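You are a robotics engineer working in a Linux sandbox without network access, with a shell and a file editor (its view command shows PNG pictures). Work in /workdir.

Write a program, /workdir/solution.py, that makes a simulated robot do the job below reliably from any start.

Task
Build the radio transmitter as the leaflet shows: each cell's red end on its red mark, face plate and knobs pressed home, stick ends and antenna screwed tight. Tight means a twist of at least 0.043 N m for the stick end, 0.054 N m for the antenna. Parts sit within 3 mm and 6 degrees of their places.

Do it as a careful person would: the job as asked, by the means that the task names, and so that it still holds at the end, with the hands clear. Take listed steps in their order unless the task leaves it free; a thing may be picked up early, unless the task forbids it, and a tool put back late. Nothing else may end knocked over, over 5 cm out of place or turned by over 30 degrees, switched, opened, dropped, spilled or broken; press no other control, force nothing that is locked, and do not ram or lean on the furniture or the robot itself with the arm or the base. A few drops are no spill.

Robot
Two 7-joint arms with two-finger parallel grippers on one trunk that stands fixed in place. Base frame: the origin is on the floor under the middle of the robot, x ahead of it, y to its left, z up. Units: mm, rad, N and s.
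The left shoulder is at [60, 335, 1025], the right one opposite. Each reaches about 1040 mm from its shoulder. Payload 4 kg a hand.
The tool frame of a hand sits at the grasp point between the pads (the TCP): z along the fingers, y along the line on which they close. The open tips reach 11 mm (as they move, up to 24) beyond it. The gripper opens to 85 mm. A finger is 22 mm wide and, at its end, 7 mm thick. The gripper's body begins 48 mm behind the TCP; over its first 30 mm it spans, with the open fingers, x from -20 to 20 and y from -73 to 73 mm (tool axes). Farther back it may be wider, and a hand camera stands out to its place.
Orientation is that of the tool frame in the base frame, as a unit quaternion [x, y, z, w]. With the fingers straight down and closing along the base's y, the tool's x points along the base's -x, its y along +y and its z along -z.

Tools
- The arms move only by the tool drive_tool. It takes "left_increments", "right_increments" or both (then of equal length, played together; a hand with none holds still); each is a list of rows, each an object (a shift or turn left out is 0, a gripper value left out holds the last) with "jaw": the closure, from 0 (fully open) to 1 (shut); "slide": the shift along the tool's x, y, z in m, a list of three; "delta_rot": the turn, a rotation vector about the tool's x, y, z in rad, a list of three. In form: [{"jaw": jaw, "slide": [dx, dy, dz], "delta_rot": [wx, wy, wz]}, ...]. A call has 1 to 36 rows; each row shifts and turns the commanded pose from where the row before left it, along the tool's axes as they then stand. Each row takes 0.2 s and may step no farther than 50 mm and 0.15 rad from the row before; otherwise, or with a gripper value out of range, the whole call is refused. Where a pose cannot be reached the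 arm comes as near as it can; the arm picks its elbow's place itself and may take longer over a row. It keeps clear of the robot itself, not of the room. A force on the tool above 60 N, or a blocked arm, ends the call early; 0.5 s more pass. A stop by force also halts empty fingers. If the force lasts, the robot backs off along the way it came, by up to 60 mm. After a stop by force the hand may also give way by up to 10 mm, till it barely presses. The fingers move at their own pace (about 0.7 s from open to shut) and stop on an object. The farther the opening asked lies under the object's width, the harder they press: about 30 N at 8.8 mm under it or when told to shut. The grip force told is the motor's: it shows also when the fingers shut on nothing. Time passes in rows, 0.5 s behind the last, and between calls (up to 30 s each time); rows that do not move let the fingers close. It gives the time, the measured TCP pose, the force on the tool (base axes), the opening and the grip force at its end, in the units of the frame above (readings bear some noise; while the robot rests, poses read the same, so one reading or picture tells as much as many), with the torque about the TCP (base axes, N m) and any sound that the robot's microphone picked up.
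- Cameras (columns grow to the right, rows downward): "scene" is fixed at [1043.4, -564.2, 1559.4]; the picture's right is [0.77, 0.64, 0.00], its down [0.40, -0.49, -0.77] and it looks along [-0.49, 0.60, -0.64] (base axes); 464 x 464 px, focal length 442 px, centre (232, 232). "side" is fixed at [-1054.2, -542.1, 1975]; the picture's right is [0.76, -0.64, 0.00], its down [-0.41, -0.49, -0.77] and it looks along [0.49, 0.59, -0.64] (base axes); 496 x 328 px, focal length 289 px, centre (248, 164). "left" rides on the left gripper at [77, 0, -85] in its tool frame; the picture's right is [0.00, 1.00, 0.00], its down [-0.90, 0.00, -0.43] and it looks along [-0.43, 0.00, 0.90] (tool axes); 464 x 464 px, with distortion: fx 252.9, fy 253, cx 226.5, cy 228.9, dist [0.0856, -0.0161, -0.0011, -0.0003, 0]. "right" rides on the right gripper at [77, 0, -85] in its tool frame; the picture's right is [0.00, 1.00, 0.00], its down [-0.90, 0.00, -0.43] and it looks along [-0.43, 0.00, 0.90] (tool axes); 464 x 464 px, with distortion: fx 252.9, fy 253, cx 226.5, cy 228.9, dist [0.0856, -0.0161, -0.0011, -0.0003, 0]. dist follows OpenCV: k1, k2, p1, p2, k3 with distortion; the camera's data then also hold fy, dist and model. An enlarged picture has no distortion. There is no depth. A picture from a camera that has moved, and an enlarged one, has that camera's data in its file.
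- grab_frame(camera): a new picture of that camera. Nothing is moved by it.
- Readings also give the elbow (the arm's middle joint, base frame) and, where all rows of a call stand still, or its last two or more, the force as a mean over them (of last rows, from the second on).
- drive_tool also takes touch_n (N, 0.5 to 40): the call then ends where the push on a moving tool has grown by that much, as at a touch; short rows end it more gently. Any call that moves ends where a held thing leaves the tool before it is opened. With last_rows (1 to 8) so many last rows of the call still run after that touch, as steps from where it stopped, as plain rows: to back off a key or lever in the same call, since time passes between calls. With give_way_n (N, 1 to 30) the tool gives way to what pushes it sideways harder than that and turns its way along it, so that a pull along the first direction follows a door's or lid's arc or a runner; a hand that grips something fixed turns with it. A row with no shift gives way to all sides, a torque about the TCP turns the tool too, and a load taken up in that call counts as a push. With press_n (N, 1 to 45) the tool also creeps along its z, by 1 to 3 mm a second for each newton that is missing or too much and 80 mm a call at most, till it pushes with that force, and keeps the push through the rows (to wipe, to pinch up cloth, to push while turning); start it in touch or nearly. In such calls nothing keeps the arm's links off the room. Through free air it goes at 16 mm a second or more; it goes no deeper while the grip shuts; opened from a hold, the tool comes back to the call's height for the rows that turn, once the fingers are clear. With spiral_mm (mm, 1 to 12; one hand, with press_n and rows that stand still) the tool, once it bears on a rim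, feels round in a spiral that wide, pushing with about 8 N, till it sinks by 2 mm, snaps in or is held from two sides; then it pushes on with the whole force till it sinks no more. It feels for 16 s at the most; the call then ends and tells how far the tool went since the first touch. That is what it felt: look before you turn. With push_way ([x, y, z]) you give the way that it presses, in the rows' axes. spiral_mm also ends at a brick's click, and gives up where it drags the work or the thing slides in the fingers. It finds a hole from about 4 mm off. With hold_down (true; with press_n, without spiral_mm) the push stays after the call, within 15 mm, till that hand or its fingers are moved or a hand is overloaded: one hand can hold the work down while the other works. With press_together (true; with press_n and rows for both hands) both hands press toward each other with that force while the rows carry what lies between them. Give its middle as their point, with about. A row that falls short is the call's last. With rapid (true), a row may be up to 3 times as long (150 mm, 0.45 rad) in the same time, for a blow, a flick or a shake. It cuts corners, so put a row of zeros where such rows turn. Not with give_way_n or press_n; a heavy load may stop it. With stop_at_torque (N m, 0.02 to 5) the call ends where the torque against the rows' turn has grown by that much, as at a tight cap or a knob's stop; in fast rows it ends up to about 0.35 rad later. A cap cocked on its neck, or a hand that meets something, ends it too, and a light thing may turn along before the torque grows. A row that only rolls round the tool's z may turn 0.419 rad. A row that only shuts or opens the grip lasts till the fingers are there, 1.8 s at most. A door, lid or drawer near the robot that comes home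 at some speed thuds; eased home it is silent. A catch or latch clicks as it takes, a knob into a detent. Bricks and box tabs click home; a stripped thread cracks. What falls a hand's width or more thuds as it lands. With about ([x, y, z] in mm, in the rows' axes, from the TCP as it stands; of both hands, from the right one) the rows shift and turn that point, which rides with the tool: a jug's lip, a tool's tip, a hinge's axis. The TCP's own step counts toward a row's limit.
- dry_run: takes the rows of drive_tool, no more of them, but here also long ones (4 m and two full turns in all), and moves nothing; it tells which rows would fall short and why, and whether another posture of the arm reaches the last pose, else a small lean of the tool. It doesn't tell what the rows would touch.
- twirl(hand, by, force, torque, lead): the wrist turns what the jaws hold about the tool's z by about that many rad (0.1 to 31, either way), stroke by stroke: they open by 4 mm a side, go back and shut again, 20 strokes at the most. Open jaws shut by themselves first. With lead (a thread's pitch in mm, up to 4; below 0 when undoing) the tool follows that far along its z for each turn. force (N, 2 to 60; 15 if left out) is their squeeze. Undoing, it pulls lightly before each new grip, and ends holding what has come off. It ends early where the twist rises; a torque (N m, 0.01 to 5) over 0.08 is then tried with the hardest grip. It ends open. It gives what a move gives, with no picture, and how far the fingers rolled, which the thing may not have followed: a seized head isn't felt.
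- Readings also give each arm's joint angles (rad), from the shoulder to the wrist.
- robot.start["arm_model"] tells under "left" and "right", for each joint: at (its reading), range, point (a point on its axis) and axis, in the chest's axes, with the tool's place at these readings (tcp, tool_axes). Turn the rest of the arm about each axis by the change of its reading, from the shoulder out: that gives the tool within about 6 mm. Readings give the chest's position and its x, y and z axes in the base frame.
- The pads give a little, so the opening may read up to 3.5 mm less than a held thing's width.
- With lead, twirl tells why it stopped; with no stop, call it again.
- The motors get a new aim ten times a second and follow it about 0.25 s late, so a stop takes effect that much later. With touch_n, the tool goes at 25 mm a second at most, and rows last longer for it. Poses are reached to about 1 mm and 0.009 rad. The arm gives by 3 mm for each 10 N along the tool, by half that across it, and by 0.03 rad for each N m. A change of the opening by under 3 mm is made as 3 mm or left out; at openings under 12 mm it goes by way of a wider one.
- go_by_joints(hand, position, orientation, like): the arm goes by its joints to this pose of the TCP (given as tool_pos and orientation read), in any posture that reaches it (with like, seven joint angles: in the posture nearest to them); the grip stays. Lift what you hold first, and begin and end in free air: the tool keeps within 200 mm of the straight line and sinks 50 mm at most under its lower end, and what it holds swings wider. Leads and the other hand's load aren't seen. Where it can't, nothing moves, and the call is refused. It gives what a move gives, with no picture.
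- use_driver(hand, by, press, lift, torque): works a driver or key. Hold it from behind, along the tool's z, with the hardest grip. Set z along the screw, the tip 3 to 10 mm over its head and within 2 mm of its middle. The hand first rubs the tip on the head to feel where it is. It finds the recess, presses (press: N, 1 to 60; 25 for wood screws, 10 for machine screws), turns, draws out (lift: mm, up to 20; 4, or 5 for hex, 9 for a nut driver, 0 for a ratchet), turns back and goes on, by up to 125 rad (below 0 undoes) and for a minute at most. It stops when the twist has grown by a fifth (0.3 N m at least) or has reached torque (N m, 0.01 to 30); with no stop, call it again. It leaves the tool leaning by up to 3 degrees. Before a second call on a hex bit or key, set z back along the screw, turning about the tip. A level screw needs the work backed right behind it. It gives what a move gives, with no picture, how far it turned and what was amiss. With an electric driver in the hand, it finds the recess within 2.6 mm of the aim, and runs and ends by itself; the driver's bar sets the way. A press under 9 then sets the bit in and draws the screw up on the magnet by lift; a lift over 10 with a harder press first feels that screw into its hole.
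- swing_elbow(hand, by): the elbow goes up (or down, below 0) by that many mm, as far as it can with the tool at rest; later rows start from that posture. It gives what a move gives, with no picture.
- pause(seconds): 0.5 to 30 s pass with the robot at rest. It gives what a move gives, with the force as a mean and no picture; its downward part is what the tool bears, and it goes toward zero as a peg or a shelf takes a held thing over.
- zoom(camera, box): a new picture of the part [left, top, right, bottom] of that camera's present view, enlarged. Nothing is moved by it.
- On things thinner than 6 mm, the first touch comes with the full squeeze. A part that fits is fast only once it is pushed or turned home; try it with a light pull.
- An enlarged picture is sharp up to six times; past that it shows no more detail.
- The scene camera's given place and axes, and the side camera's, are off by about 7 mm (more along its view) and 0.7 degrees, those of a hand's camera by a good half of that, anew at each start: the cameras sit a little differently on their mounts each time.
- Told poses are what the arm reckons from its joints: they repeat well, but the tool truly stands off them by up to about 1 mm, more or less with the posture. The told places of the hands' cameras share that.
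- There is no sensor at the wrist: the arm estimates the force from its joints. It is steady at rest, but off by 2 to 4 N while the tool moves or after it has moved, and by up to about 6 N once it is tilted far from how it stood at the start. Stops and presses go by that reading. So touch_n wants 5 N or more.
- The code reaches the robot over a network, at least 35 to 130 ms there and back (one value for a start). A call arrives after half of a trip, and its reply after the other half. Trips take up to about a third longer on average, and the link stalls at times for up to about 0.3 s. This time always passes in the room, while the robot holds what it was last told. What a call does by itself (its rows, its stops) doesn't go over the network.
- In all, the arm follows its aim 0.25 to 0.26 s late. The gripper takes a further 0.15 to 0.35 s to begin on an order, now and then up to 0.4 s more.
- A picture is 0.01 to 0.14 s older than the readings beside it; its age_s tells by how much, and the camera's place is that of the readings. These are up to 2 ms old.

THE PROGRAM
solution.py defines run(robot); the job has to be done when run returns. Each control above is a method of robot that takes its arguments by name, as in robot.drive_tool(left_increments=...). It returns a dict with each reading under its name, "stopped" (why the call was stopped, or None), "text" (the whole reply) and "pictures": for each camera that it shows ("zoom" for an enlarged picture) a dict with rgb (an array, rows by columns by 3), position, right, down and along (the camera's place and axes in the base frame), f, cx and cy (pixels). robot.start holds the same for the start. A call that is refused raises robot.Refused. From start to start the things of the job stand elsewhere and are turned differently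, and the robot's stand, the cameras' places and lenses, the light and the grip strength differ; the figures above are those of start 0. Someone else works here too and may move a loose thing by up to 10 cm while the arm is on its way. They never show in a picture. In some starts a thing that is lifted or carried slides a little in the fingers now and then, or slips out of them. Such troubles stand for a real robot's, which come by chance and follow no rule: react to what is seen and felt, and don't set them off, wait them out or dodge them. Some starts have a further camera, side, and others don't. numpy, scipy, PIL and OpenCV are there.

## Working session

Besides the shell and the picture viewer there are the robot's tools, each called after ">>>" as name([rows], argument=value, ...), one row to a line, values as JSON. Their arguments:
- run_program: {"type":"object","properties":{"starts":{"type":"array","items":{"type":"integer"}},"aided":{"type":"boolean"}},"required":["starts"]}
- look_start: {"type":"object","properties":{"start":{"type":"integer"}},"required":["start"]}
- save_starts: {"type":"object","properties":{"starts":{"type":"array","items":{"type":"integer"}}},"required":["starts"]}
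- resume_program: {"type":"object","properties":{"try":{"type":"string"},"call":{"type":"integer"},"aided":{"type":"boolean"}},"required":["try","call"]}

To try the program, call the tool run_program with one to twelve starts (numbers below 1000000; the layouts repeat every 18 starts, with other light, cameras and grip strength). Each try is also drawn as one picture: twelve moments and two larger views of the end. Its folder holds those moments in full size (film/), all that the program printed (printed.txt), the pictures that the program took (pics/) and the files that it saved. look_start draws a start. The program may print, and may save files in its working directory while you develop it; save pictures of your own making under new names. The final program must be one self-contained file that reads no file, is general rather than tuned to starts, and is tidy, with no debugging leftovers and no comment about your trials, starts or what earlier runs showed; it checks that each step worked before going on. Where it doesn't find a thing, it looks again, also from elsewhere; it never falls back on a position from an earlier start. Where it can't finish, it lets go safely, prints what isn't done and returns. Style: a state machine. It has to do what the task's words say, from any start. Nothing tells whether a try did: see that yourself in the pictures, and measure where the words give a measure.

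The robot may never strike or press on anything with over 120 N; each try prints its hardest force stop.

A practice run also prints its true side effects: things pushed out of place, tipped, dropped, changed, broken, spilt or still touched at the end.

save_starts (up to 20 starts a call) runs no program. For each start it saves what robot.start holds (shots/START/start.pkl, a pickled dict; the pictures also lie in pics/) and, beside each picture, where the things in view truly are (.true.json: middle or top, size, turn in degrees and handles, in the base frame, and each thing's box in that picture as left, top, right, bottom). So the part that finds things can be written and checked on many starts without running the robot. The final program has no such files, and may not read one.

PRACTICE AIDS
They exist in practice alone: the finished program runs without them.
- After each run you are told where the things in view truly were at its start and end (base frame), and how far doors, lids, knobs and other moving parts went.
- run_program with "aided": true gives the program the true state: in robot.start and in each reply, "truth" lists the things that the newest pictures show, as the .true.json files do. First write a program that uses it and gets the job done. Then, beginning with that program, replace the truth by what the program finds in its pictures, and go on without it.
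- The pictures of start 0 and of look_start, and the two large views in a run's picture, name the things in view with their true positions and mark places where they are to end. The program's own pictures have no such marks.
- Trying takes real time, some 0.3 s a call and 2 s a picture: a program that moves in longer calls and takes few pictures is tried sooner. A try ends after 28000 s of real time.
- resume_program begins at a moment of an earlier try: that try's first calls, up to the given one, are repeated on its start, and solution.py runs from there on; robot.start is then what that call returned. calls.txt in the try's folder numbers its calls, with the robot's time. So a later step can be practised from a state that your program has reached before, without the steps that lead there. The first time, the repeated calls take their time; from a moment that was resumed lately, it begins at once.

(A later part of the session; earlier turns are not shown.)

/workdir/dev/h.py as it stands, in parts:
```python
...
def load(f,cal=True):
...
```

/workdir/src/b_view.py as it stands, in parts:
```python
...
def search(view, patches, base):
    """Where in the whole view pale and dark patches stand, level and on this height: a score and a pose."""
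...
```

```bash
cd /workdir && cat > dev/tr.py <<'E'
import pickle,glob,sys,re
run,lo,hi,pat=sys.argv[1],int(sys.argv[2]),int(sys.argv[3]),sys.argv[4]
f=open(glob.glob('/workdir/runs/'+run)[0]+'/rec.pkl','rb'); pickle.load(f); n=0
while n<hi:
    try: name,r=pickle.load(f)
    except EOFError: break
    n+=1
    if n<lo: continue
    if isinstance(r,str): print(n,name,r); continue
    s=sys.argv[5] if len(sys.argv)>5 else 'left'
    ex=[l for l in r['text'].split('\n') if l and not l.startswith(('left_','right_','time','chest','left joints','right joints'))]
    print(n,name[:6],r.get('time'),r.get(s+'_tool_pos'),r.get(s+'_ft_force'),r.get(s+'_moment'),r.get(s+'_width'),' '.join(ex)[:70] if name!='zoom' else '',[(t['centre'],t['yaw'],t['tilt'],t['foot_top_z']) for t in r.get('truth') or [] if re.search(pat,t['name'])])
E
python dev/tr.py 023_start47 253 274 'plate'; python dev/tr.py 023_start53 224 241 'plate';python dev/tr.py 023_start52 226 236 'plate'
```

```text
253 drive_ 435.1 [686.6, 43.3, 836.3] [0.0, 1.0, -0.1] [-0.09, 0.01, -0.09] 14.1  [([686.0, 43.0, 813.0], -90.0, 1, [801.0, 824.0])]
254 drive_ 437.3 [687.5, 42.8, 832.5] [0.2, 0.4, 1.1] [0.03, 0.05, -0.13] 14.1 stopped in row 8 (left hand): the force on the tool changed by as much [([686.0, 43.0, 809.0], -90.0, 0, [798.0, 821.0])]
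255 drive_ 438.9 [687.4, 42.8, 832.5] [-0.4, 0.9, 6.8] [-0.06, 0.21, -0.1] 14.1  [([686.0, 43.0, 809.0], -90.0, 1, [797.0, 821.0])]
256 go_by_ 440.6 [687.4, 42.8, 832.5] [0.3, -0.5, 0.5] [0.13, -0.05, -0.06] 14.1  [([686.0, 43.0, 809.0], -90.0, 1, [797.0, 821.0])]
257 drive_ 445.5 [685.3, 45.4, 819.1] [-0.7, 1.2, 2.5] [-0.14, -0.03, -0.03] 14.1 the left tool went since the first touch: [-2.4, 2.8, -13.6] stopped i [([684.0, 46.0, 796.0], -90.0, 0, [785.0, 806.0])]
258 go_by_ 446.4 [685.2, 45.1, 819.1] [-0.5, 1.4, 2.4] [-0.13, -0.05, -0.03] 14.1  [([684.0, 46.0, 796.0], -90.0, 0, [785.0, 806.0])]
259 drive_ 448.1 [685.5, 44.9, 818.8] [-5.2, 3.9, 15.4] [-0.04, 0.19, -0.1] 14.1  [([685.0, 45.0, 796.0], -90.0, 0, [785.0, 806.0])]
260 go_by_ 448.9 [685.4, 44.9, 819.0] [-0.7, 1.2, 2.7] [-0.13, -0.07, -0.03] 14.1  [([685.0, 45.0, 796.0], -90.0, 0, [785.0, 806.0])]
261 drive_ 450.6 [686.7, 44.4, 818.7] [-5.5, 3.6, 20.3] [0.04, 0.16, -0.06] 14.1  [([686.0, 45.0, 795.0], -90.0, 0, [785.0, 806.0])]
262 go_by_ 451.4 [686.5, 44.5, 818.9] [-0.3, 0.7, 1.9] [-0.04, 0.01, -0.02] 14.1  [([686.0, 45.0, 796.0], -90.0, 0, [785.0, 806.0])]
263 drive_ 453.0 [686.4, 44.5, 817.8] [0.1, 0.2, 1.5] [0.0, 0.0, 0.05] 18.2 heard: snap [([686.0, 45.0, 796.0], -90.0, 0, [785.0, 806.0])]
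264 drive_ 454.3 [686.7, 43.9, 850.8] [0.4, -0.3, -0.7] [0.15, -0.03, -0.08] 18.2  [([686.0, 45.0, 796.0], -90.0, 0, [785.0, 806.0])]
265 drive_ 456.1 [691.0, 43.7, 847.0] [0.3, -0.2, 0.2] [0.19, -0.09, -0.02] 10.3  [([686.0, 45.0, 796.0], -90.0, 0, [785.0, 806.0])]
266 drive_ 457.4 [691.0, 43.7, 847.0] [0.2, -0.3, 0.2] [0.2, -0.1, -0.02] 0.0  [([686.0, 45.0, 796.0], -90.0, 0, [785.0, 806.0])]
267 drive_ 460.2 [692.2, 43.5, 832.1] [-0.4, 1.2, 1.8] [-0.07, -0.08, -0.09] 0.0 stopped in row 11 (left hand): the force on the tool changed by as muc [([686.0, 45.0, 796.0], -90.0, 0, [785.0, 806.0])]
268 drive_ 461.8 [692.6, 43.1, 832.0] [-10.7, 6.9, 25.9] [-0.05, 0.28, -0.16] 0.0  [([686.0, 44.0, 796.0], -90.0, 0, [785.0, 806.0])]
269 go_by_ 462.8 [692.7, 43.1, 832.2] [0.0, 1.3, 0.8] [-0.18, -0.1, -0.12] 0.0  [([686.0, 44.0, 796.0], -90.0, 0, [785.0, 806.0])]
270 drive_ 464.4 [692.6, 43.1, 831.9] [-13.8, 8.5, 33.7] [0.01, 0.42, -0.15] 0.0  [([686.0, 44.0, 796.0], -90.0, 0, [785.0, 806.0])]
271 go_by_ 465.3 [692.5, 43.1, 832.2] [-0.5, 1.8, 2.5] [-0.17, -0.09, -0.12] 0.0  [([686.0, 44.0, 796.0], -90.0, 0, [785.0, 806.0])]
272 drive_ 466.6 [691.2, 43.2, 855.6] [-0.2, 0.9, 1.3] [-0.01, 0.04, -0.09] 0.0  [([686.0, 44.0, 796.0], -90.0, 0, [785.0, 806.0])]
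273 drive_ 469.9 [675.8, 67.6, 910.0] [0.9, -1.1, 1.9] [0.2, 0.03, -0.03] 84.7  [([686.0, 44.0, 796.0], -90.0, 0, [785.0, 806.0])]
274 zoom None None None None None  [([686.0, 44.0, 796.0], -90.0, 0, [785.0, 806.0])]
224 drive_ 373.6 [682.5, 92.8, 836.4] [-2.3, -1.4, -0.1] [0.07, -0.27, 0.03] 14.0  [([683.0, 93.0, 813.0], -90.0, 0, [802.0, 824.0])]
225 drive_ 377.2 [683.0, 93.9, 819.5] [-1.8, 1.3, 2.1] [-0.21, -0.19, 0.15] 14.0 stopped in row 14 (left hand): the force on the tool changed by as muc [([684.0, 94.0, 796.0], -90.0, 0, [785.0, 806.0])]
226 drive_ 378.8 [683.4, 93.8, 819.3] [-4.8, 3.0, 14.8] [-0.08, 0.06, 0.16] 14.0  [([684.0, 94.0, 796.0], -90.0, 0, [785.0, 806.0])]
227 go_by_ 379.6 [683.4, 94.0, 819.5] [-1.9, 0.8, 1.8] [-0.14, -0.21, 0.16] 14.0  [([684.0, 94.0, 796.0], -90.0, 0, [785.0, 806.0])]
228 drive_ 381.1 [683.9, 94.0, 818.8] [-9.0, 4.2, 20.3] [-0.12, 0.03, 0.16] 14.0  [([685.0, 94.0, 795.0], -90.0, 0, [785.0, 806.0])]
229 go_by_ 382.0 [683.5, 94.1, 819.2] [-1.7, 0.6, 1.7] [-0.25, -0.18, 0.16] 14.0  [([684.0, 94.0, 796.0], -90.0, 0, [785.0, 806.0])]
230 drive_ 383.5 [683.5, 94.0, 818.4] [-1.6, -0.7, 1.2] [-0.06, -0.18, 0.15] 18.5 heard: snap [([685.0, 94.0, 796.0], -90.0, 0, [785.0, 806.0])]
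231 drive_ 384.7 [683.5, 93.7, 851.5] [-1.0, 0.0, -0.5] [-0.13, -0.16, -0.11] 18.5  [([685.0, 94.0, 796.0], -90.0, 0, [785.0, 806.0])]
232 drive_ 386.7 [687.1, 93.2, 844.9] [-1.3, -0.2, 0.5] [-0.13, -0.01, -0.07] 10.4  [([685.0, 94.0, 796.0], -90.0, 0, [785.0, 806.0])]
233 drive_ 387.7 [687.1, 93.3, 844.8] [-1.1, -0.2, 0.4] [-0.12, 0.01, -0.08] 0.0  [([685.0, 94.0, 796.0], -90.0, 0, [785.0, 806.0])]
234 drive_ 390.5 [687.3, 93.9, 830.3] [-2.6, -0.8, 2.7] [0.09, -0.17, 0.02] 0.0 stopped in row 11 (left hand): the force on the tool changed by as muc [([685.0, 94.0, 796.0], -90.0, 0, [785.0, 806.0])]
235 drive_ 392.1 [687.5, 93.8, 830.2] [-11.4, 3.2, 25.9] [0.19, 0.15, 0.0] 0.0  [([685.0, 94.0, 796.0], -90.0, 0, [785.0, 806.0])]
236 go_by_ 392.9 [687.5, 93.8, 830.3] [-2.3, -0.8, 2.9] [0.07, -0.16, 0.02] 0.0  [([685.0, 94.0, 796.0], -90.0, 0, [785.0, 806.0])]
237 drive_ 394.5 [687.6, 93.8, 830.2] [-14.5, 4.8, 35.1] [0.23, 0.32, -0.03] 0.0  [([685.0, 94.0, 796.0], -90.0, 0, [785.0, 806.0])]
238 go_by_ 395.4 [687.7, 93.7, 830.3] [-2.1, -1.0, 2.7] [0.12, -0.16, 0.02] 0.0  [([685.0, 94.0, 796.0], -90.0, 0, [785.0, 806.0])]
239 drive_ 396.6 [686.8, 93.5, 853.8] [-2.1, -1.1, -0.7] [0.1, -0.14, -0.09] 0.0  [([685.0, 94.0, 796.0], -90.0, 0, [785.0, 806.0])]
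240 drive_ 399.8 [676.2, 116.9, 907.4] [-1.0, -1.9, -0.2] [0.31, -0.16, -0.25] 84.8  [([685.0, 94.0, 796.0], -90.0, 0, [785.0, 806.0])]
241 zoom None None None None None  [([685.0, 94.0, 796.0], -90.0, 0, [785.0, 806.0])]
226 drive_ 378.2 [688.0, 45.5, 835.8] [1.3, -1.2, -0.8] [0.18, 0.2, 0.4] 14.0  [([687.0, 46.0, 812.0], -90.0, 0, [801.0, 824.0])]
227 drive_ 379.0 [687.1, 46.4, 835.2] [-0.8, -2.0, -0.8] [0.26, -0.15, 0.37] 14.0  [([687.0, 46.0, 812.0], -90.0, 0, [801.0, 823.0])]
228 drive_ 382.5 [686.8, 45.6, 819.1] [0.7, -2.3, 2.0] [0.27, 0.17, 0.32] 14.0 stopped in row 13 (left hand): the force on the tool changed by as muc [([686.0, 45.0, 796.0], -90.0, 0, [785.0, 806.0])]
229 drive_ 384.1 [687.2, 45.4, 818.9] [-4.5, -0.5, 14.5] [0.39, 0.39, 0.3] 14.0  [([687.0, 45.0, 796.0], -90.0, 0, [785.0, 806.0])]
230 go_by_ 385.0 [686.9, 45.4, 819.1] [0.2, -2.0, 2.2] [0.29, 0.15, 0.31] 14.0  [([686.0, 45.0, 796.0], -90.0, 0, [785.0, 806.0])]
231 drive_ 386.6 [686.5, 45.2, 817.9] [-8.6, 2.0, 18.2] [0.38, -0.07, 0.38] 14.0 heard: snap [([686.0, 45.0, 795.0], -90.0, 0, [784.0, 805.0])]
232 go_by_ 387.4 [686.5, 45.3, 817.9] [-0.5, -2.2, 0.0] [0.3, -0.45, 0.28] 14.0  [([686.0, 45.0, 795.0], -90.0, 0, [784.0, 805.0])]
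233 drive_ 388.7 [686.5, 45.3, 818.0] [-0.4, -2.4, -0.3] [0.37, -0.25, 0.34] 18.4  [([686.0, 45.0, 795.0], -90.0, 0, [784.0, 805.0])]
234 drive_ 389.9 [686.4, 45.1, 850.0] [0.3, -1.1, -1.9] [0.17, -0.21, 0.38] 18.4  [([686.0, 45.0, 795.0], -90.0, 0, [784.0, 805.0])]
235 drive_ 393.0 [673.7, 66.7, 911.3] [-0.7, -2.3, -0.8] [0.27, -0.13, 0.49] 85.3  [([686.0, 45.0, 795.0], -90.0, 0, [784.0, 805.0])]
236 zoom None None None None None  [([686.0, 45.0, 795.0], -90.0, 0, [784.0, 805.0])]
```

```bash
cd /workdir && for r in 41 42 43 44 45 46 49 51 52; do echo "=== $r"; awk '/^(INSERT|PRESS).*knob/{p=1} p&&/^CHOOSE/{p=0} p{print}' runs/023_start$r/log.txt | grep -v JUMP | grep -E 'press|snap|seated|SETB|^[IP]' | sed -e 's/e\[[^]]*\] a[0-9.]* //' -e 's/    \.\(.\) n[0-9]* \[[^ ]* *[^ ]* *[^ ]* *\([0-9.]* *\)\]/\1 \2/' -e 's/fit seated//' -e 's/r\[[^]]*\]//' | cut -c1-90 | tr '\n' '|' | sed 's/INSERT/\nINSERT/g'; echo; done
```

```text
=== 41

INSERT #620 t1164 menu knob|l  F[-4.2  2.  16.4] w27.3 press=16 |l  F[-5.7  4.2 21.7] w27.3 press=22 heard: snap|    menu knob sup 1.00 d[ 0.   0.1 -1.1]  TRUE d[-1.2 -0.2 -0.2] y-121 t0|
INSERT #643 t1199 trim knob|l  F[-4.3  1.5 14.7] w15.9 press=16 |l  F[-6.2  2.2 20. ] w15.9 press=22 heard: snap|    trim knob sup 1.00 d[-0.  -1.1 -0.5]  TRUE d[-2.5 -1.2  1.8] y-140 t0|
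INSERT #670 t1250 trim knob|l  F[-2.   2.2 12.8] w15.9 press=16 heard: snap|    trim knob sup 0.99 d[0.8 0.3 0.1]  TRUE d[-1.5  0.8  1.3] y-91 t0|
=== 42

INSERT #508 t1026 menu knob|l  F[-5.5  3.2 15.9] w27.1 press=16 |l  F[-6.8  5.6 20.3] w27.1 press=22 heard: snap|    menu knob sup 0.88 d[ 1.1 -0.  -1.2]  TRUE d[0.2 0.9 0.7] y-148 t0|
INSERT #532 t1066 trim knob|l  F[-2.3  2.3 15.5] w16.3 press=16 |l  F[-6.   4.3 19.6] w16.3 press=22 heard: snap|    trim knob sup 0.99 d[ 0.2 -0.6 -0.1]  TRUE d[-0.9  0.1  2.6] y122 t0|
INSERT #559 t1105 trim knob|l  F[-3.2  4.5 14.9] w16.1 press=16 |l  F[-6.9  6.3 20.5] w16.1 press=22 |    trim knob sup 1.00 d[ 0.8  0.4 -0.2]  TRUE d[0.1 1.4 1.9] y133 t0|
=== 43

INSERT #498 t1128 menu knob|l  F[-3.3  3.  14.9] w26.8 press=16 heard: snap|    menu knob sup 1.00 d[-0.3 -0.7 -1.5]  TRUE d[-0.7  0.1 -0.4] y-62 t0|
INSERT #519 t1168 trim knob|l  F[-2.6  1.2 15.2] w16.4 press=16 |l  F[-7.9  2.5 19.6] w16.4 press=22 heard: snap|    trim knob sup 1.00 d[ 0.3 -0.9 -0.6]  TRUE d[-1.  -1.6  1.6] y-28 t0|
INSERT #565 t1252 trim knob|l  F[1.1 3.3 7.6] w16.0 press=8 |l  F[2.8 1.  0.6] w16.0 press=12 spira=4 the left tool went since the first touch: [-0.9, |l  F[-3.6  4.5 15.3] w16.0 press=16 |    trim knob sup 0.97 d[-0.6  0.  -0.3]  TRUE d[-1.5  0.   2. ] y-52 t0|
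=== 44

INSERT #479 t1018 menu knob|l  F[-5.8  2.8 15.6] w27.2 press=16 |l  F[-7.8  4.4 21.7] w27.2 press=22 heard: snap|    menu knob sup 0.99 d[ 0.4  0.5 -1.5]  TRUE d[ 0.3  0.3 -0.8] y-79 t0|
INSERT #504 t1053 trim knob|l  F[-6.1  3.  14.2] w16.0 press=16 |l  F[-9.9  2.9 20.4] w16.0 press=22 heard: snap|    trim knob sup 1.00 d[ 0.2  1.4 -1. ]  TRUE d[-0.7  1.2  1.6] y117 t0|
INSERT #530 t1096 trim knob|l  F[-7.2  2.9 15.2] w16.0 press=16 |l  F[-10.8   3.3  19.9] w16.0 press=22 heard: snap|    trim knob sup 0.99 d[-0.1 -0.5 -0.1]  TRUE d[-0.7 -0.4  1.2] y95 t0|
=== 45

INSERT #447 t991 menu knob|r  F[-5.5 -3.  18.6] w27.2 press=16 |r  F[-6.6 -5.1 21. ] w27.2 press=22 heard: snap|    menu knob sup 0.89 d[-0.5  0.2 -1.4]  TRUE d[-0.6 -0.  -0.2] y-166 t0|
INSERT #471 t1028 trim knob|l  F[-2.7  2.2  7.5] w16.4 press=8 |l  F[-0.7  2.3  1.6] w15.9 press=12 spira=4 the left tool went since the first touch: [-4.|l  F[-5.5  4.5 15.1] w16.4 press=16 |l  F[-9.   5.9 18.7] w15.9 press=22 heard: snap|    trim knob sup 0.99 d[-1.1  1.4 -1.1]  TRUE d[0.3 2.3 2.5] y145 t0|
INSERT #498 t1072 trim knob|l  F[-7.3  3.5 13.9] w16.4 press=16 |l  F[-8.5  5.7 19.5] w16.4 press=22 heard: snap|    trim knob sup 1.00 d[ 0.2  1.4 -0.9]  TRUE d[0.2 2.3 1.7] y176 t0|
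=== 46

INSERT #471 t999 menu knob|l  F[-2.5  5.1  8.6] w26.8 press=8 |l  F[0.8 1.4 1.6] w26.8 press=12 spira=4 the left tool went since the first touch: [-0.2, |l  F[-4.4  4.6 15.7] w26.8 press=16 |l  F[-6.8  6.2 20.4] w26.8 press=22 heard: snap|    menu knob sup 0.96 d[-0.4  0.9 -1.2]  TRUE d[-0.4 -0.2  0.1] y52 t0|
INSERT #502 t1044 trim knob|r  F[-5.6 -1.2 14.5] w16.4 press=16 heard: snap|    trim knob sup 0.98 d[1.7 0.6 0.6]  TRUE d[-0.7 -0.7  1.7] y151 t0|
INSERT #526 t1087 trim knob|l  F[-4.3  3.4 15. ] w15.9 press=16 |l  F[-9.6  6.8 20.5] w15.9 press=22 heard: snap|    trim knob sup 0.99 d[-1.7  0.1 -0.9]  TRUE d[-0.5  0.4  1.3] y95 t0|
=== 49

INSERT #443 t965 menu knob|r  F[-8.6 -1.1 15.5] w27.2 press=16 |r  F[-4.3 -2.  13.3] w27.2 press=22 |PRESS #451 t976 menu knob|r  F[-5.4 -3.6 24.4] w0.0 press=26 heard: snap|    menu knob sup 1.00 d[ 0.9  0.3 -1.5]  TRUE d[ 0.4 -0.2 -0.3] y-24 t0|
INSERT #496 t1066 trim knob|l  F[-6.1  2.9 15.2] w16.0 press=16 heard: snap|    trim knob sup 1.00 d[ 0.4  0.5 -0.2]  TRUE d[-0.2  0.6  1.1] y-133 t0|
INSERT #545 t1162 trim knob|r  F[-4.3 -1.7  7.8] w16.0 press=8 |r  F[-1.  -1.   2.8] w16.0 press=12 spira=4 the right tool went since the first touch: [-1|r  F[-6.6 -3.7 14.4] w16.0 press=16 heard: snap|    trim knob sup 1.00 d[-0.9  0.3 -0.7]  TRUE d[-0.1  0.2  1.7] y-80 t0|
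=== 51

INSERT #500 t1062 menu knob|l  F[-0.7  1.3  7.2] w27.2 press=8 |l  F[2.4 0.4 1.7] w27.2 press=12 spira=4 the left tool went since the first touch: [-4.3, |l  F[-1.9  3.9 16.6] w27.2 press=16 |l  F[-5.4  4.9 19.9] w27.6 press=22 heard: snap|    menu knob sup 1.00 d[ 0.1 -0.6 -1. ]  TRUE d[1.8 0.9 0.9] y-55 t0|
INSERT #527 t1104 trim knob|l  F[-0.6  0.7  7.4] w16.0 press=8 |l  F[1.7 1.4 0.8] w16.0 press=12 spira=4 the left tool went since the first touch: [-5.4, |l  F[-3.4  2.9 15.1] w16.0 press=16 |l  F[-9.2  2.9 20.4] w16.0 press=22 heard: snap|    trim knob sup 1.00 d[-0.9  1.9 -1.3]  TRUE d[1.2 1.6 2.3] y-51 t0|
INSERT #556 t1150 trim knob|l  F[ 0.   1.4 13. ] w16.4 press=16 |l  F[ 1.  -0.2 12.4] w16.4 press=22 |PRESS #564 t1161 trim knob|r  F[-0.8  4.9 20.8] w0.0 press=26 |r  F[-2.2  4.6 22.9] w0.0 press=36 |  SETBACK the trim knob does not snap in|
INSERT #624 t1271 trim knob|r  F[-4.7 -2.8 15.3] w16.0 press=16 |r  F[-9.5 -4.6 20.9] w16.0 press=22 heard: snap|    trim knob sup 0.98 d[0.1 0.6 0.1]  TRUE d[0.1 0.4 2.9] y167 t0|
=== 52

INSERT #446 t1001 menu knob|l  F[-1.1 -0.8  7.6] w26.7 press=8 |l  F[-0.6 -0.9  1.6] w26.7 press=12 spira=4 the left tool went since the first touch: [-3.|l  F[-3.6 -0.6 15.7] w26.7 press=16 |l  F[-7.3  1.5 20.2] w26.7 press=22 heard: snap|    menu knob sup 0.88 d[ 0.3 -0.3 -1.3]  TRUE d[1.  0.5 0.1] y-126 t0|
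INSERT #474 t1044 trim knob|l  F[-3.8  0.9  7.6] w15.9 press=8 |l  F[-0.4 -0.9 -0.3] w15.9 press=12 spira=4 the left tool went since the first touch: [-1.|l  F[-7.5  2.2 15.8] w15.9 press=16 |l  F[-12.6   2.2  19.6] w15.9 press=22 heard: snap|    trim knob sup 1.00 d[-0.8  1.8 -1.3]  TRUE d[0.7 1.1 1.5] y-164 t0|
INSERT #505 t1090 trim knob|l  F[-9.7  0.2 14.8] w16.5 press=16 |l  F[-9.1  2.8 18.2] w16.5 press=22 heard: snap|    trim knob sup 0.99 d[ 0.1  0.9 -0.6]  TRUE d[0.6 0.9 1.6] y52 t0|
```

```bash
cd /workdir && awk '/^INSPECT.*display/{p=1} p&&/^INSERT/{exit} p{print}' runs/023_start48/log.txt | cut -c1-190 | head -70
```

```text
INSPECT #176 t276 display module
    .r n8 [ 685.8 -267.2  905.1] e[ 0.4 -0.6 -0.2] a0.1 F[-0.3  1.3  0.2] w85.2  
    .r n10 [ 696.  -312.3  894.4] e[0.5 0.3 0. ] a0.4 F[0.2 1.  0.2] w85.2  
   ways display module 2 0.99 [ 697.5 -257.3  765.3] y80.6 t0.1 TRUE d[ 1.5 -1.3  0.3] y170 t0
PLAN #180 t281 display module
   move display module right w53 gap5.0 c0.4 seat=True lean 13>13 take[ 698.  -254.3  787.7] put[618.7 -48.9 790.5]
PICK #180 t281 display module
    .r n22 [ 699.4 -244.7  831.5] e[-0.1 -0.2 -0.1] a0.2 F[0.2 1.  0.5] w85.2  
   fit pick display module sup 1.00 d[-0.5  0.  -0.3] r[ 0.1 -0.   0.2] TRUE d[ 1.  -1.3 -0. ] y170 t0
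    .r n4 [ 698.1 -254.5  816.1] e[ 0.7 -0.2  0.7] a0.2 F[-1.   1.4  0.4] w64.4  
    .r n8 [ 697.8 -254.2  787.1] e[ 0.4  0.1 -0.3] a0.2 F[-0.8  1.9  0.6] w64.4 touch=7 
    .r n1 [ 697.8 -254.2  787.3] e[0.2 0.1 0. ] a0.1 F[-0.9  1.9  0.7] w0.0  
    .r n2 [ 697.9 -254.   816. ] e[0.5 0.3 0.6] a0.3 F[0.4 2.1 0.1] w66.8  
  SETBACK the fingers did not close on the display module
RECOVER #186 t294 display module
CHOOSE #186 t294 display module
INSPECT #186 t294 display module
    .r n6 [ 699.2 -239.4  904.8] e[-0.   0.2 -0.1] a0.1 F[-0.1  1.4  0.8] w85.2  
    .r n12 [ 662.3 -189.   883.3] e[-0.3 -0.  -0.1] a0.1 F[-0.1  1.9  0. ] w85.2  
   ways display module 2 0.15 [ 697.  -257.3  765.4] y53.6 t90.0 ; 0.15 [ 697.  -257.3  765.5] y-99.1 t180.0 ; 0.15 [ 697.  -257.3  765.4] y-126.4 t90.0 TRUE d[ 58.  -35.3   0.4] y171 t0
   ways display module 2 0.15 [ 697.8 -257.3  765.4] y-179.1 t90.0 ; 0.15 [ 697.8 -257.3  765.5] y-92.6 t180.0 ; 0.15 [ 697.8 -257.3  765.4] y0.9 t90.0 TRUE d[ 58.8 -35.3   0.4] y171 t0
  SETBACK the display module is not where it was
RECOVER #190 t300 display module
CHOOSE #190 t300 display module
SURVEY #190 t300 display module
    .r n12 [615.7 165.8 953.6] e[0.1 0.1 1.1] a0.3 F[-0.2 -0.1 -0.8] w85.2  
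   fit find_plate face plate sup 1.00 d[-0.5  0.6  1.5] r[-0.1  0.7  0.3] TRUE d[1.5 0.6 1.6] y-90 t0
   ways trim knob 1 0.99 [558.7 264.2 749.1] y-1.7 t90.0 ; 0.99 [558.7 264.2 749.1] y178.3 t90.0 TRUE d[ 0.7 -0.8  1.1] y-2 t90
   ways trim knob 1 0.26 [ 502.6 -104.9  749.1] y-89.8 t90.0 TRUE d[-30.4  50.1 -10.9] y46 t0
    .r n6 [551.   54.9 952.3] e[-0.1 -0.5 -0.2] a0.2 F[0.1 0.7 0.2] w85.2  
   ways antenna 1 0.56 [ 661.5 -213.9  759.5] y-100.4 t90.0 ; 0.47 [ 662.3 -214.1  759.5] y81.3 t90.0 TRUE d[-118.5  113.1  -36.5] y-90 t0
   ways display module 1 0.90 [ 642.3 -221.1  765.5] y81.8 t0.0 ; 0.50 [ 645.2 -221.   765.4] y136.9 t90.0 TRUE d[3.3 0.9 0.5] y171 t0
   ways menu knob 1 1.14 [ 669.2 -169.7  760.5] y-6.2 t0.0 TRUE d[3.2 1.3 0.5] y103 t0
   ways stick end 1 0.99 [ 831.3 -194.2  748. ] y-151.4 t87.0 TRUE d[ 9.3 -3.2 -4. ] y-126 t180
   ways trim knob 1 1.15 [ 536.1 -154.5  761. ] y-17.3 t0.0 TRUE d[3.1 0.5 1. ] y46 t0
    .r n6 [616.6 -54.7 952.1] e[-0.  -0.4 -0.4] a0.2 F[-1.1  0.5 -1.3] w85.2  
   ways antenna 1 0.65 [ 632.7 -211.   759.5] y-96.3 t90.0 TRUE d[-147.3  116.   -36.5] y-90 t0
   ways display module 1 1.03 [ 642.2 -221.1  765.4] y81.9 t0.0 TRUE d[3.2 0.9 0.4] y171 t0
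    .r n6 [ 552.2 -165.1  952.2] e[ 0.1 -0.5 -0.3] a0.2 F[ 0.   0.6 -0.1] w85.2  
   ways antenna 1 1.15 [ 783.7 -324.8  796.5] y-2.1 t0.1 TRUE d[3.7 2.2 0.5] y-90 t0
   ways stick end 1 1.15 [ 636.5 -345.   760. ] y94.2 t87.0 TRUE d[3.5 1.  1. ] y-35 t87
CHOOSE #209 t314 display module
INSPECT #209 t314 display module
    .r n7 [ 593.9 -238.   895.7] e[ 0.4 -0.  -1. ] a0.2 F[0.  1.1 0.2] w85.2  
    .r n11 [ 575.4 -222.   889.4] e[0.6 0.5 0.1] a0.2 F[-0.5  0.2 -0.1] w85.2  
   ways display module 2 1.03 [ 640.8 -221.   765.3] y82.0 t0.1 TRUE d[1.8 1.  0.3] y171 t0
PLAN #213 t320 display module
   move display module right w53 gap5.0 c0.3 seat=True lean 13>13 take[ 640.3 -224.1  787.7] put[618.7 -48.9 790.5]
PICK #213 t320 display module
    .r n12 [ 638.7 -233.6  830.8] e[-0.2  0.4 -0.8] a0.2 F[ 0.   0.6 -0.4] w85.2  
   fit pick display module sup 0.82 d[-0.1 -0.9 -0.2] r[ 0.1 -0.  -0.4] TRUE d[1.6 0.1 0.1] y171 t0
    .r n4 [ 639.9 -225.1  815.4] e[-0.2 -0.1 -0.2] a0.3 F[-0.2  0.7  0.3] w64.4  
    .r n7 [ 639.8 -224.9  786.6] e[-0.3  0.1 -1. ] a0.2 F[-0.1  1.2  0.7] w64.4 touch=7 
    .r n1 [ 640.4 -224.4  787.4] e[0.4 0.6 0.2] a0.1 F[0.5 1.1 0.6] w54.0  
    .r n3 [ 640.3 -224.5  816.2] e[0.2 0.5 0.6] a0.3 F[-0.6  2.7  0.4] w54.0  
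CARRY #219 t330 display module
    .r n16 [619.3 -48.5 819. ] e[-0.   0.4  0.7] a0.5 F[-0.4  0.4 -0.4] w54.0  
   fit attempt display module sup 0.99 d[-0.8 -0.  -1.1] r[-0.3 -0.6 -0.2] TRUE d[ 1.1  0.8 -0.3] y90 t0
   fit locate_case case sup 0.70 d[ 0.   0.9 -0. ] r[0.  0.  0.3] 
   margins rise 0.0 room 19.9
    .r n1 [620.5 -49.2 818.4] e[ 0.2 -0.7 -1. ] a0.4 F[-0.6  1.5 -1.4] w54.0  
```

```bash
cd /workdir && awk '/^INSPECT.*stick end/{p=1} p{print}' runs/023_start48/log.txt | grep -v '^   ways.* 1 ' | cut -c1-200 | head -150
```

```text
INSPECT #261 t393 stick end
    .l n14 [ 450.3  380.2 1000.1] e[0.4 0.4 0.2] a0.2 F[ 3.  -0.5 -0.5] w85.2  
    .r n12 [ 786.5 -248.8  870.4] e[0.5 0.  0.5] a0.4 F[0.7 0.9 0.3] w85.2  
    .r n10 [ 781.3 -214.   878.1] e[ 0.2  0.5 -0.2] a0.3 F[0.  0.7 0.2] w85.2  
   ways stick end 2 0.42 [ 827.9 -196.   748. ] y-157.6 t87.0 ; 0.41 [ 827.5 -195.4  748. ] y54.2 t87.0 TRUE d[ 5.9 -5.  -4. ] y-126 t180
   ways stick end 2 1.01 [ 823.8 -192.2  752.9] y-159.2 t179.9 TRUE d[ 1.8 -1.2  0.9] y-126 t180
PLAN #266 t403 stick end
   move stick end right w15 gap5.0 c16.0 seat=False lean 26>26 take[ 816.  -191.9  776.4] put[ 568.7 -200.   788.5]
PICK #266 t403 stick end
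    .r n12 [ 796.4 -190.8  816.5] e[-0.   0.5 -0.4] a0.2 F[-0.5  0.6 -0.3] w85.2  
   fit pick stick end sup 0.98 d[-0.2  1.3 -0. ] r[-0.   0.1 -1.4] TRUE d[1.6 0.1 0.9] y-126 t180
    .r n4 [ 815.5 -190.7  806.3] e[-0.4 -0.2 -0.2] a0.2 F[ 0.3  0.4 -0.6] w24.8  
    .r n8 [ 816.2 -190.4  775.7] e[ 0.3  0.1 -0.7] a0.1 F[-0.3  1.5 -0.8] w24.8 touch=7 
    .r n1 [ 816.2 -190.5  776.7] e[ 0.2 -0.1  0.6] a0.1 F[ 0.1  1.3 -0.7] w12.0  
    .r n3 [ 815.7 -190.7  806.9] e[-0.2 -0.2  0.4] a0.2 F[-0.1  0.3 -1.1] w12.0  
CARRY #272 t419 stick end
    .r n28 [ 568.5 -200.7  818.8] e[-0.  -0.9  0.2] a0.3 F[-0.5  1.   2.4] w12.0  
   fit attempt stick end sup 0.96 d[ 1.1 -1.   0.1] r[-2.2 -2.   0. ] TRUE d[ 0.6 -0.7 -0.5] y13 t179
   margins rise 0.0 room 33.9
    .r n1 [ 568.5 -200.2  818.9] e[ 0.1 -0.2  0.3] a0.2 F[-0.1  3.   0.8] w12.0  
SET_DOWN #275 t426 stick end
    .r n6 [ 568.4 -200.3  797.8] e[-0.  -0.3 -0.5] a0.2 F[1.2 1.7 0.9] w12.0 touch=7 
    .r n8 [ 568.5 -199.6  787.8] e[0.1 0.4 0.5] a0.2 F[0.4 1.5 0.5] w12.0 touch=5 
    .r n1 [ 568.4 -199.6  787.8] e[-0.1  0.2  0.3] a0.1 F[0.4 1.4 0.4] w24.8  
    .r n3 [ 568.3 -199.9  818.1] e[-0.1 -0.2  0.1] a0.1 F[0.1 1.7 1.7] w24.8  
INSPECT #279 t433 stick end
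    .r n7 [ 597.  -199.6  901.5] e[-0.7 -0.7  0.4] a0.4 F[-0.9  1.1  0.6] w84.8  
    .r n13 [ 601.5 -286.   864.3] e[-0.3 -0.1 -0.1] a0.3 F[0.7 2.8 2.2] w84.8  
   ways stick end 2 1.00 [ 563.1 -194.   761.2] y-20.3 t179.5 TRUE d[ 1.1 -1.  -2.8] y14 t180
PLAN #283 t439 stick end
   move stick end right w15 gap5.0 c11.0 seat=False lean 51>42 take[ 571.5 -213.   779.9] put[ 620.5 -211.3  780. ]
PICK #283 t439 stick end
    .r n7 [ 584.7 -244.8  808.2] e[-0.9  0.2 -0.1] a0.4 F[-0.6  1.   2.3] w84.8  
   fit pick stick end sup 0.97 d[-0.6  0.5 -0. ] r[ 0.1 -0.   4. ] TRUE d[ 0.5 -0.5 -2.8] y14 t180
    .r n4 [ 571.8 -211.4  812.3] e[-0.4  0.5  0.4] a0.2 F[0.4 1.8 0.9] w25.2  
    .r n9 [ 572.5 -212.1  780.1] e[ 0.3 -0.2  0.2] a0.3 F[0.2 2.1 1.5] w25.2 touch=7 
    .r n1 [ 572.5 -212.1  780.3] e[ 0.2 -0.1  0.3] a0.4 F[0.1 1.7 2. ] w11.6  
    .r n3 [ 572.4 -211.9  811.8] e[ 0.2  0.  -0.1] a0.2 F[0.1 1.7 1.6] w11.6  
CARRY #289 t455 stick end
    .r n15 [ 620.5 -211.   808.3] e[ 0.2 -0.1  0.5] a0.2 F[-1.   0.6  0.2] w11.6  
   fit attempt stick end sup 0.74 d[ 0.1 -0.1  0.4] r[ 2.3  1.3 -0. ] TRUE d[ 1.5  0.3 -0.6] y30 t87
   margins rise 0.0 room 13.1
    .r n1 [ 619.8 -210.7  806.7] e[ 0.1 -0.6 -0.7] a0.3 F[ 0.9  0.6 -0.5] w11.6  
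SET_DOWN #292 t459 stick end
    .r n5 [ 619.  -210.4  789.1] e[-0.7 -0.3  0.4] a0.2 F[-0.7  0.6  0.7] w11.6 touch=7 
    .r n8 [ 619.6 -209.8  777.3] e[-0.1  0.3 -0.4] a0.2 F[-0.5  0.5 -0.1] w11.6 touch=5 
    .r n1 [ 619.6 -209.8  777.2] e[-0.1  0.2 -0.4] a0.1 F[-0.6  0.5  0. ] w24.8  
    .r n2 [ 618.9 -210.   805.3] e[-0.7 -0.1 -0.7] a0.1 F[-0.2  1.4 -0.5] w24.8  
INSPECT #296 t465 stick end
    .r n18 [ 626.1 -246.7  898.7] e[-0.3  0.6  0.5] a0.1 F[-0.1  0.6  0.2] w85.2  
    .r n10 [ 630.2 -295.8  882.1] e[0.2 0.5 0.2] a0.3 F[-0.5  0.8  0.2] w85.2  
   ways stick end 2 1.10 [ 630.6 -229.   759.9] y32.1 t86.9 TRUE d[ 1.6 -1.   0.9] y31 t85
PLAN #300 t473 stick end
   move stick end right w15 gap5.0 c3.4 seat=True lean 36>52 take[ 639.  -244.2  781.8] put[696.8 -11.2 829.7]
PICK #300 t473 stick end
    .r n16 [ 650.9 -267.   818.3] e[-0.9  0.  -0.2] a0.1 F[-0.3  1.9  1.2] w85.2  
   fit pick stick end sup 0.61 d[ 0.5 -4.7 -0.1] r[-0.  -0.   1.8] TRUE d[ 1.9 -5.8  0.8] y31 t85
    .r n4 [ 639.2 -249.2  808.4] e[-0.6 -0.5  0.1] a0.5 F[0.2 1.5 1.7] w25.2  
    .r n7 [ 640.3 -248.8  781.3] e[ 0.5 -0.1 -0.5] a0.1 F[0.2 1.7 1.1] w25.2 touch=7 
    .r n1 [ 640.8 -249.7  783.6] e[ 0.8 -1.   2. ] a0.2 F[1.5 0.5 4.3] w0.0  
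    .r n2 [ 639.7 -248.6  807.8] e[-0.1  0.1 -0.5] a0.2 F[1.1 1.5 1.9] w28.0  
  SETBACK the fingers did not close on the stick end
RECOVER #306 t484 stick end
CHOOSE #306 t484 stick end
INSPECT #306 t484 stick end
    .r n15 [ 615.6 -217.8  899.2] e[0.1 0.6 0.1] a0.1 F[-0.4  2.1  1.3] w85.2  
    .r n9 [ 587.8 -271.4  888.2] e[-0.1 -0.1 -0.5] a0.3 F[-0.7  1.5  0.2] w85.2  
   ways stick end 2 1.15 [ 629.2 -228.1  759.9] y29.7 t87.0 TRUE d[ 2.2 -1.1  0.9] y29 t87
PLAN #310 t491 stick end
   move stick end right w15 gap5.0 c3.7 seat=True lean 36>52 take[ 637.  -243.6  781.8] put[696.8 -11.2 829.7]
PICK #310 t491 stick end
    .r n26 [ 648.1 -266.3  817.5] e[-0.6  0.7 -1. ] a0.4 F[-0.9  0.9  0.9] w85.2  
   fit pick stick end sup 0.98 d[-0.9 -0.5 -0.1] r[ 0.   0.  -0.1] TRUE d[ 1.3 -1.5  0.8] y29 t87
    .r n4 [ 636.  -244.   808.6] e[-0.   0.1  0.3] a0.1 F[-0.4  1.2  1. ] w25.2  
    .r n7 [ 636.2 -244.4  781.8] e[ 0.2 -0.3  0.1] a0.3 F[0.2 1.4 1.2] w25.2 touch=7 
    .r n1 [ 636.  -244.3  781.6] e[-0.1 -0.1 -0.2] a0.4 F[-0.1  2.2  0.8] w14.4  
    .r n3 [ 636.1 -244.1  809.1] e[0.1 0.  0.8] a0.2 F[0.  1.  1.8] w14.4  
CARRY #316 t504 stick end
    .r n4 [ 635.2 -243.6  943.3] e[-0.9  0.5  0.8] a0.2 F[0.3 1.5 2.1] w14.4  
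  SETBACK a move was refused: it found no way there; nothing moved
RECOVER #318 t506 stick end
    .r n1 [ 635.1 -243.7  942.5] e[-0.6  0.2 -0.3] a0.1 F[0.4 1.6 2. ] w14.4  
    .r n5 [ 637.2 -243.6  807.6] e[ 1.2  0.5 -0.7] a0.2 F[-0.5  0.3  0.9] w14.4  
    .r n5 [ 636.4 -244.2  791. ] e[ 0.4 -0.1 -0.7] a0.1 F[0.7 1.2 1.8] w14.4 touch=7 
    .r n8 [ 636.3 -244.6  781.3] e[ 0.3 -0.5  0.6] a0.2 F[-0.3  1.2  2.5] w14.4 touch=5 
    .r n1 [ 636.4 -244.5  780.3] e[ 0.3 -0.2 -0.7] a0.5 F[0.1 2.9 0.4] w25.2  
    .r n2 [ 636.5 -244.5  808.4] e[ 0.3 -0.1  0.4] a0.3 F[1.1 2.1 1.1] w25.2  
CHOOSE #324 t514 stick end
INSPECT #324 t514 stick end
    .r n8 [ 651.7 -241.5  898.1] e[-0.3 -0.5  0.1] a0.4 F[ 0.7  2.  -0.1] w84.8  
    .r n10 [ 647.7 -301.4  878.5] e[-0.2  0.2 -0.3] a0.4 F[0.  2.5 1.1] w84.8  
   ways stick end 2 1.13 [ 629.6 -228.   759.9] y29.4 t87.0 TRUE d[ 1.6 -1.   0.9] y29 t87
PLAN #328 t520 stick end
   move stick end right w15 gap5.0 c3.7 seat=True lean 36>52 take[ 637.4 -243.6  781.8] put[696.8 -11.2 829.7]
PICK #328 t520 stick end
    .r n7 [ 648.3 -267.   818.1] e[-0.8 -0.1 -0.4] a0.3 F[-0.3  1.3  1.3] w84.8  
   fit pick stick end sup 1.00 d[-0.9 -0.  -0.1] r[ 0.   0.  -0.1] TRUE d[ 0.7 -1.1  0.8] y29 t87
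    .r n4 [ 636.5 -243.9  809.1] e[ 0.  -0.3  0.8] a0.2 F[-0.6  1.9  0.9] w25.2  
    .r n7 [ 636.8 -243.8  781.3] e[ 0.3 -0.2 -0.5] a0.2 F[0.6 2.4 1. ] w25.2 touch=7 
    .r n1 [ 638.2 -244.7  784.7] e[ 1.6 -1.   3.1] a0.1 F[-0.1  0.   2.2] w0.0  stopped in row 1 (right hand): the held thing left the tool; the commanded pose is now the measured one
  SETBACK the right arm stopped in row 1 (right hand): the held thing left the tool; the commanded pose is now the measured one
RECOVER #333 t529 stick end
CHOOSE #333 t529 stick end
INSPECT #333 t529 stick end
    .r n10 [ 652.4 -240.4  898.2] e[ 0.2 -0.2 -0.1] a0.2 F[0.4 2.3 0.7] w85.2  
    .r n10 [ 647.6 -300.7  878.8] e[-0.6  0.1 -0.2] a0.3 F[0.8 1.6 2.1] w85.2  
   ways stick end 2 1.14 [ 628.7 -223.6  759.9] y49.1 t86.9 TRUE d[ 1.7 -1.6  0.9] y47 t87
PLAN #337 t535 stick end
   move stick end right w15 gap5.0 c4.7 seat=True lean 36>52 take[ 641.2 -235.6  781.8] put[696.8 -11.2 829.7]
PICK #337 t535 stick end
    .r n10 [ 649.2 -254.7  818. ] e[-0.5  0.4 -0.5] a0.3 F[-1.1  2.1  0.9] w85.2  
   fit pick stick end sup 0.99 d[-1.3 -0.3 -0.1] r[ 0.   0.  -0.2] TRUE d[ 0.4 -1.9  0.8] y47 t87
    .r n4 [ 640.4 -235.9  809.1] e[0.6 0.1 0.8] a0.3 F[0.9 1.5 0.7] w25.2  
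    .r n7 [ 639.7 -236.2  781.7] e[-0.1 -0.2 -0. ] a0.3 F[-0.3  1.6  1.2] w25.2 touch=7 
    .r n1 [ 639.6 -236.2  781.7] e[-0.2 -0.1 -0. ] a0.4 F[0.5 2.2 2.7] w0.0  stopped in row 1 (right hand): the held thing left the tool; the commanded pose is now the measured one
  SETBACK the right arm stopped in row 1 (right hand): the held thing left the tool; the commanded pose is now the measured one
RECOVER #342 t544 stick end
CHOOSE #342 t544 stick end
INSPECT #342 t544 stick end
    .r n11 [ 647.1 -227.9  899.7] e[ 0.3 -0.1  0.3] a0.5 F[-0.5  1.5  0.8] w85.2  
    .r n10 [ 650.7 -299.7  876.1] e[-0.2 -0.1 -0.3] a0.2 F[-0.9  2.3  1.2] w85.2  
   ways stick end 2 0.15 [ 627.4 -223.9  760. ] y48.9 t87.0 ; 0.15 [ 627.4 -223.9  760. ] y-137.0 t87.0 TRUE d[ 22.4 -22.9   1. ] y-67 t85
   ways stick end 2 0.15 [ 626.8 -223.3  765. ] y0.0 t0.0 TRUE d[ 21.8 -22.3   6. ] y-67 t85
  SETBACK the stick end is not where it was
RECOVER #346 t551 stick end
CHOOSE #346 t551 stick end
SURVEY #346 t551 stick end
    .r n24 [614.7 165.7 952.1] e[-0.9  0.  -0.4] a0.2 F[-0.6  0.6 -1.1] w85.2  
    .r n6 [551.7  55.5 952.4] e[ 0.6  0.1 -0.1] a0.3 F[ 0.8  0.4 -0.6] w85.2  
    .r n6 [616.8 -54.5 952. ] e[ 0.2 -0.2 -0.5] a0.2 F[-0.5  0.5 -1. ] w85.2  
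    .r n6 [ 551.6 -164.5  952.5] e[-0.5  0.1 -0. ] a0.2 F[0.4 0.9 0.5] w85.2  
CHOOSE #362 t565 stick end
INSPECT #362 t565 stick end
    .r n6 [ 580.5 -220.   896.6] e[-0.   0.4 -0.1] a0.2 F[-0.1  1.   1. ] w85.2  
    .r n11 [ 570.6 -201.1  896. ] e[ 0.  -0.1  0.1] a0.1 F[-0.2  1.   0.3] w85.2  
   ways stick end 2 0.98 [ 606.1 -200.8  759.9] y66.9 t86.9 ; 0.96 [ 606.6 -200.6  759.9] y-12.4 t86.9 TRUE d[1.1 0.2 0.9] y-67 t85
   ways stick end 2 0.98 [ 606.1 -200.8  759.9] y66.9 t86.9 ; 0.97 [ 606.6 -200.6  759.9] y-25.2 t87.0 TRUE d[1.1 0.2 0.9] y-67 t85
    .r n22 [ 572.9 -202.   867.4] e[ 0.4 -0.3 -0.4] a0.3 F[-0.7  0.6  0.4] w85.2  
   ways stick end 3 1.03 [ 606.3 -200.1  759.8] y22.3 t86.9 TRUE d[1.3 0.9 0.8] y-67 t85
PLAN #368 t576 stick end
   move stick end right w15 gap5.0 c7.3 seat=False lean 3>3 take[ 612.2 -197.8  781. ] put[ 566.5 -201.1  781.2]
PICK #368 t576 stick end
    .r n27 [ 610.5 -198.2  825.7] e[ 0.5  0.5 -0.2] a0.2 F[-0.1  0.9 -0.1] w85.2  
   fit pick stick end sup 0.82 d[ 0.5 -0.4 -0.1] r[ 0.  -0.1  0.5] TRUE d[1.9 0.4 0.7] y-67 t85
    .r n4 [ 612.5 -198.2  807.2] e[-0.3 -0.   0.1] a0.4 F[-0.3  1.1  0. ] w25.2  
    .r n7 [ 612.4 -198.4  781.2] e[-0.4 -0.2  0.3] a0.4 F[-0.2  1.5  0.3] w24.8 touch=7 
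    .r n1 [ 612.3 -198.3  781.2] e[-0.3 -0.   0.2] a0.2 F[-0.2  1.6  0.1] w14.8  
    .r n3 [ 613.3 -197.9  807.6] e[0.5 0.3 0.5] a0.3 F[0.2 0.1 1.3] w14.8  
CARRY #374 t595 stick end
    .r n14 [ 565.8 -200.1  807.1] e[-0.4  0.6 -0.2] a0.2 F[-0.6  1.4  0.1] w14.8  
```

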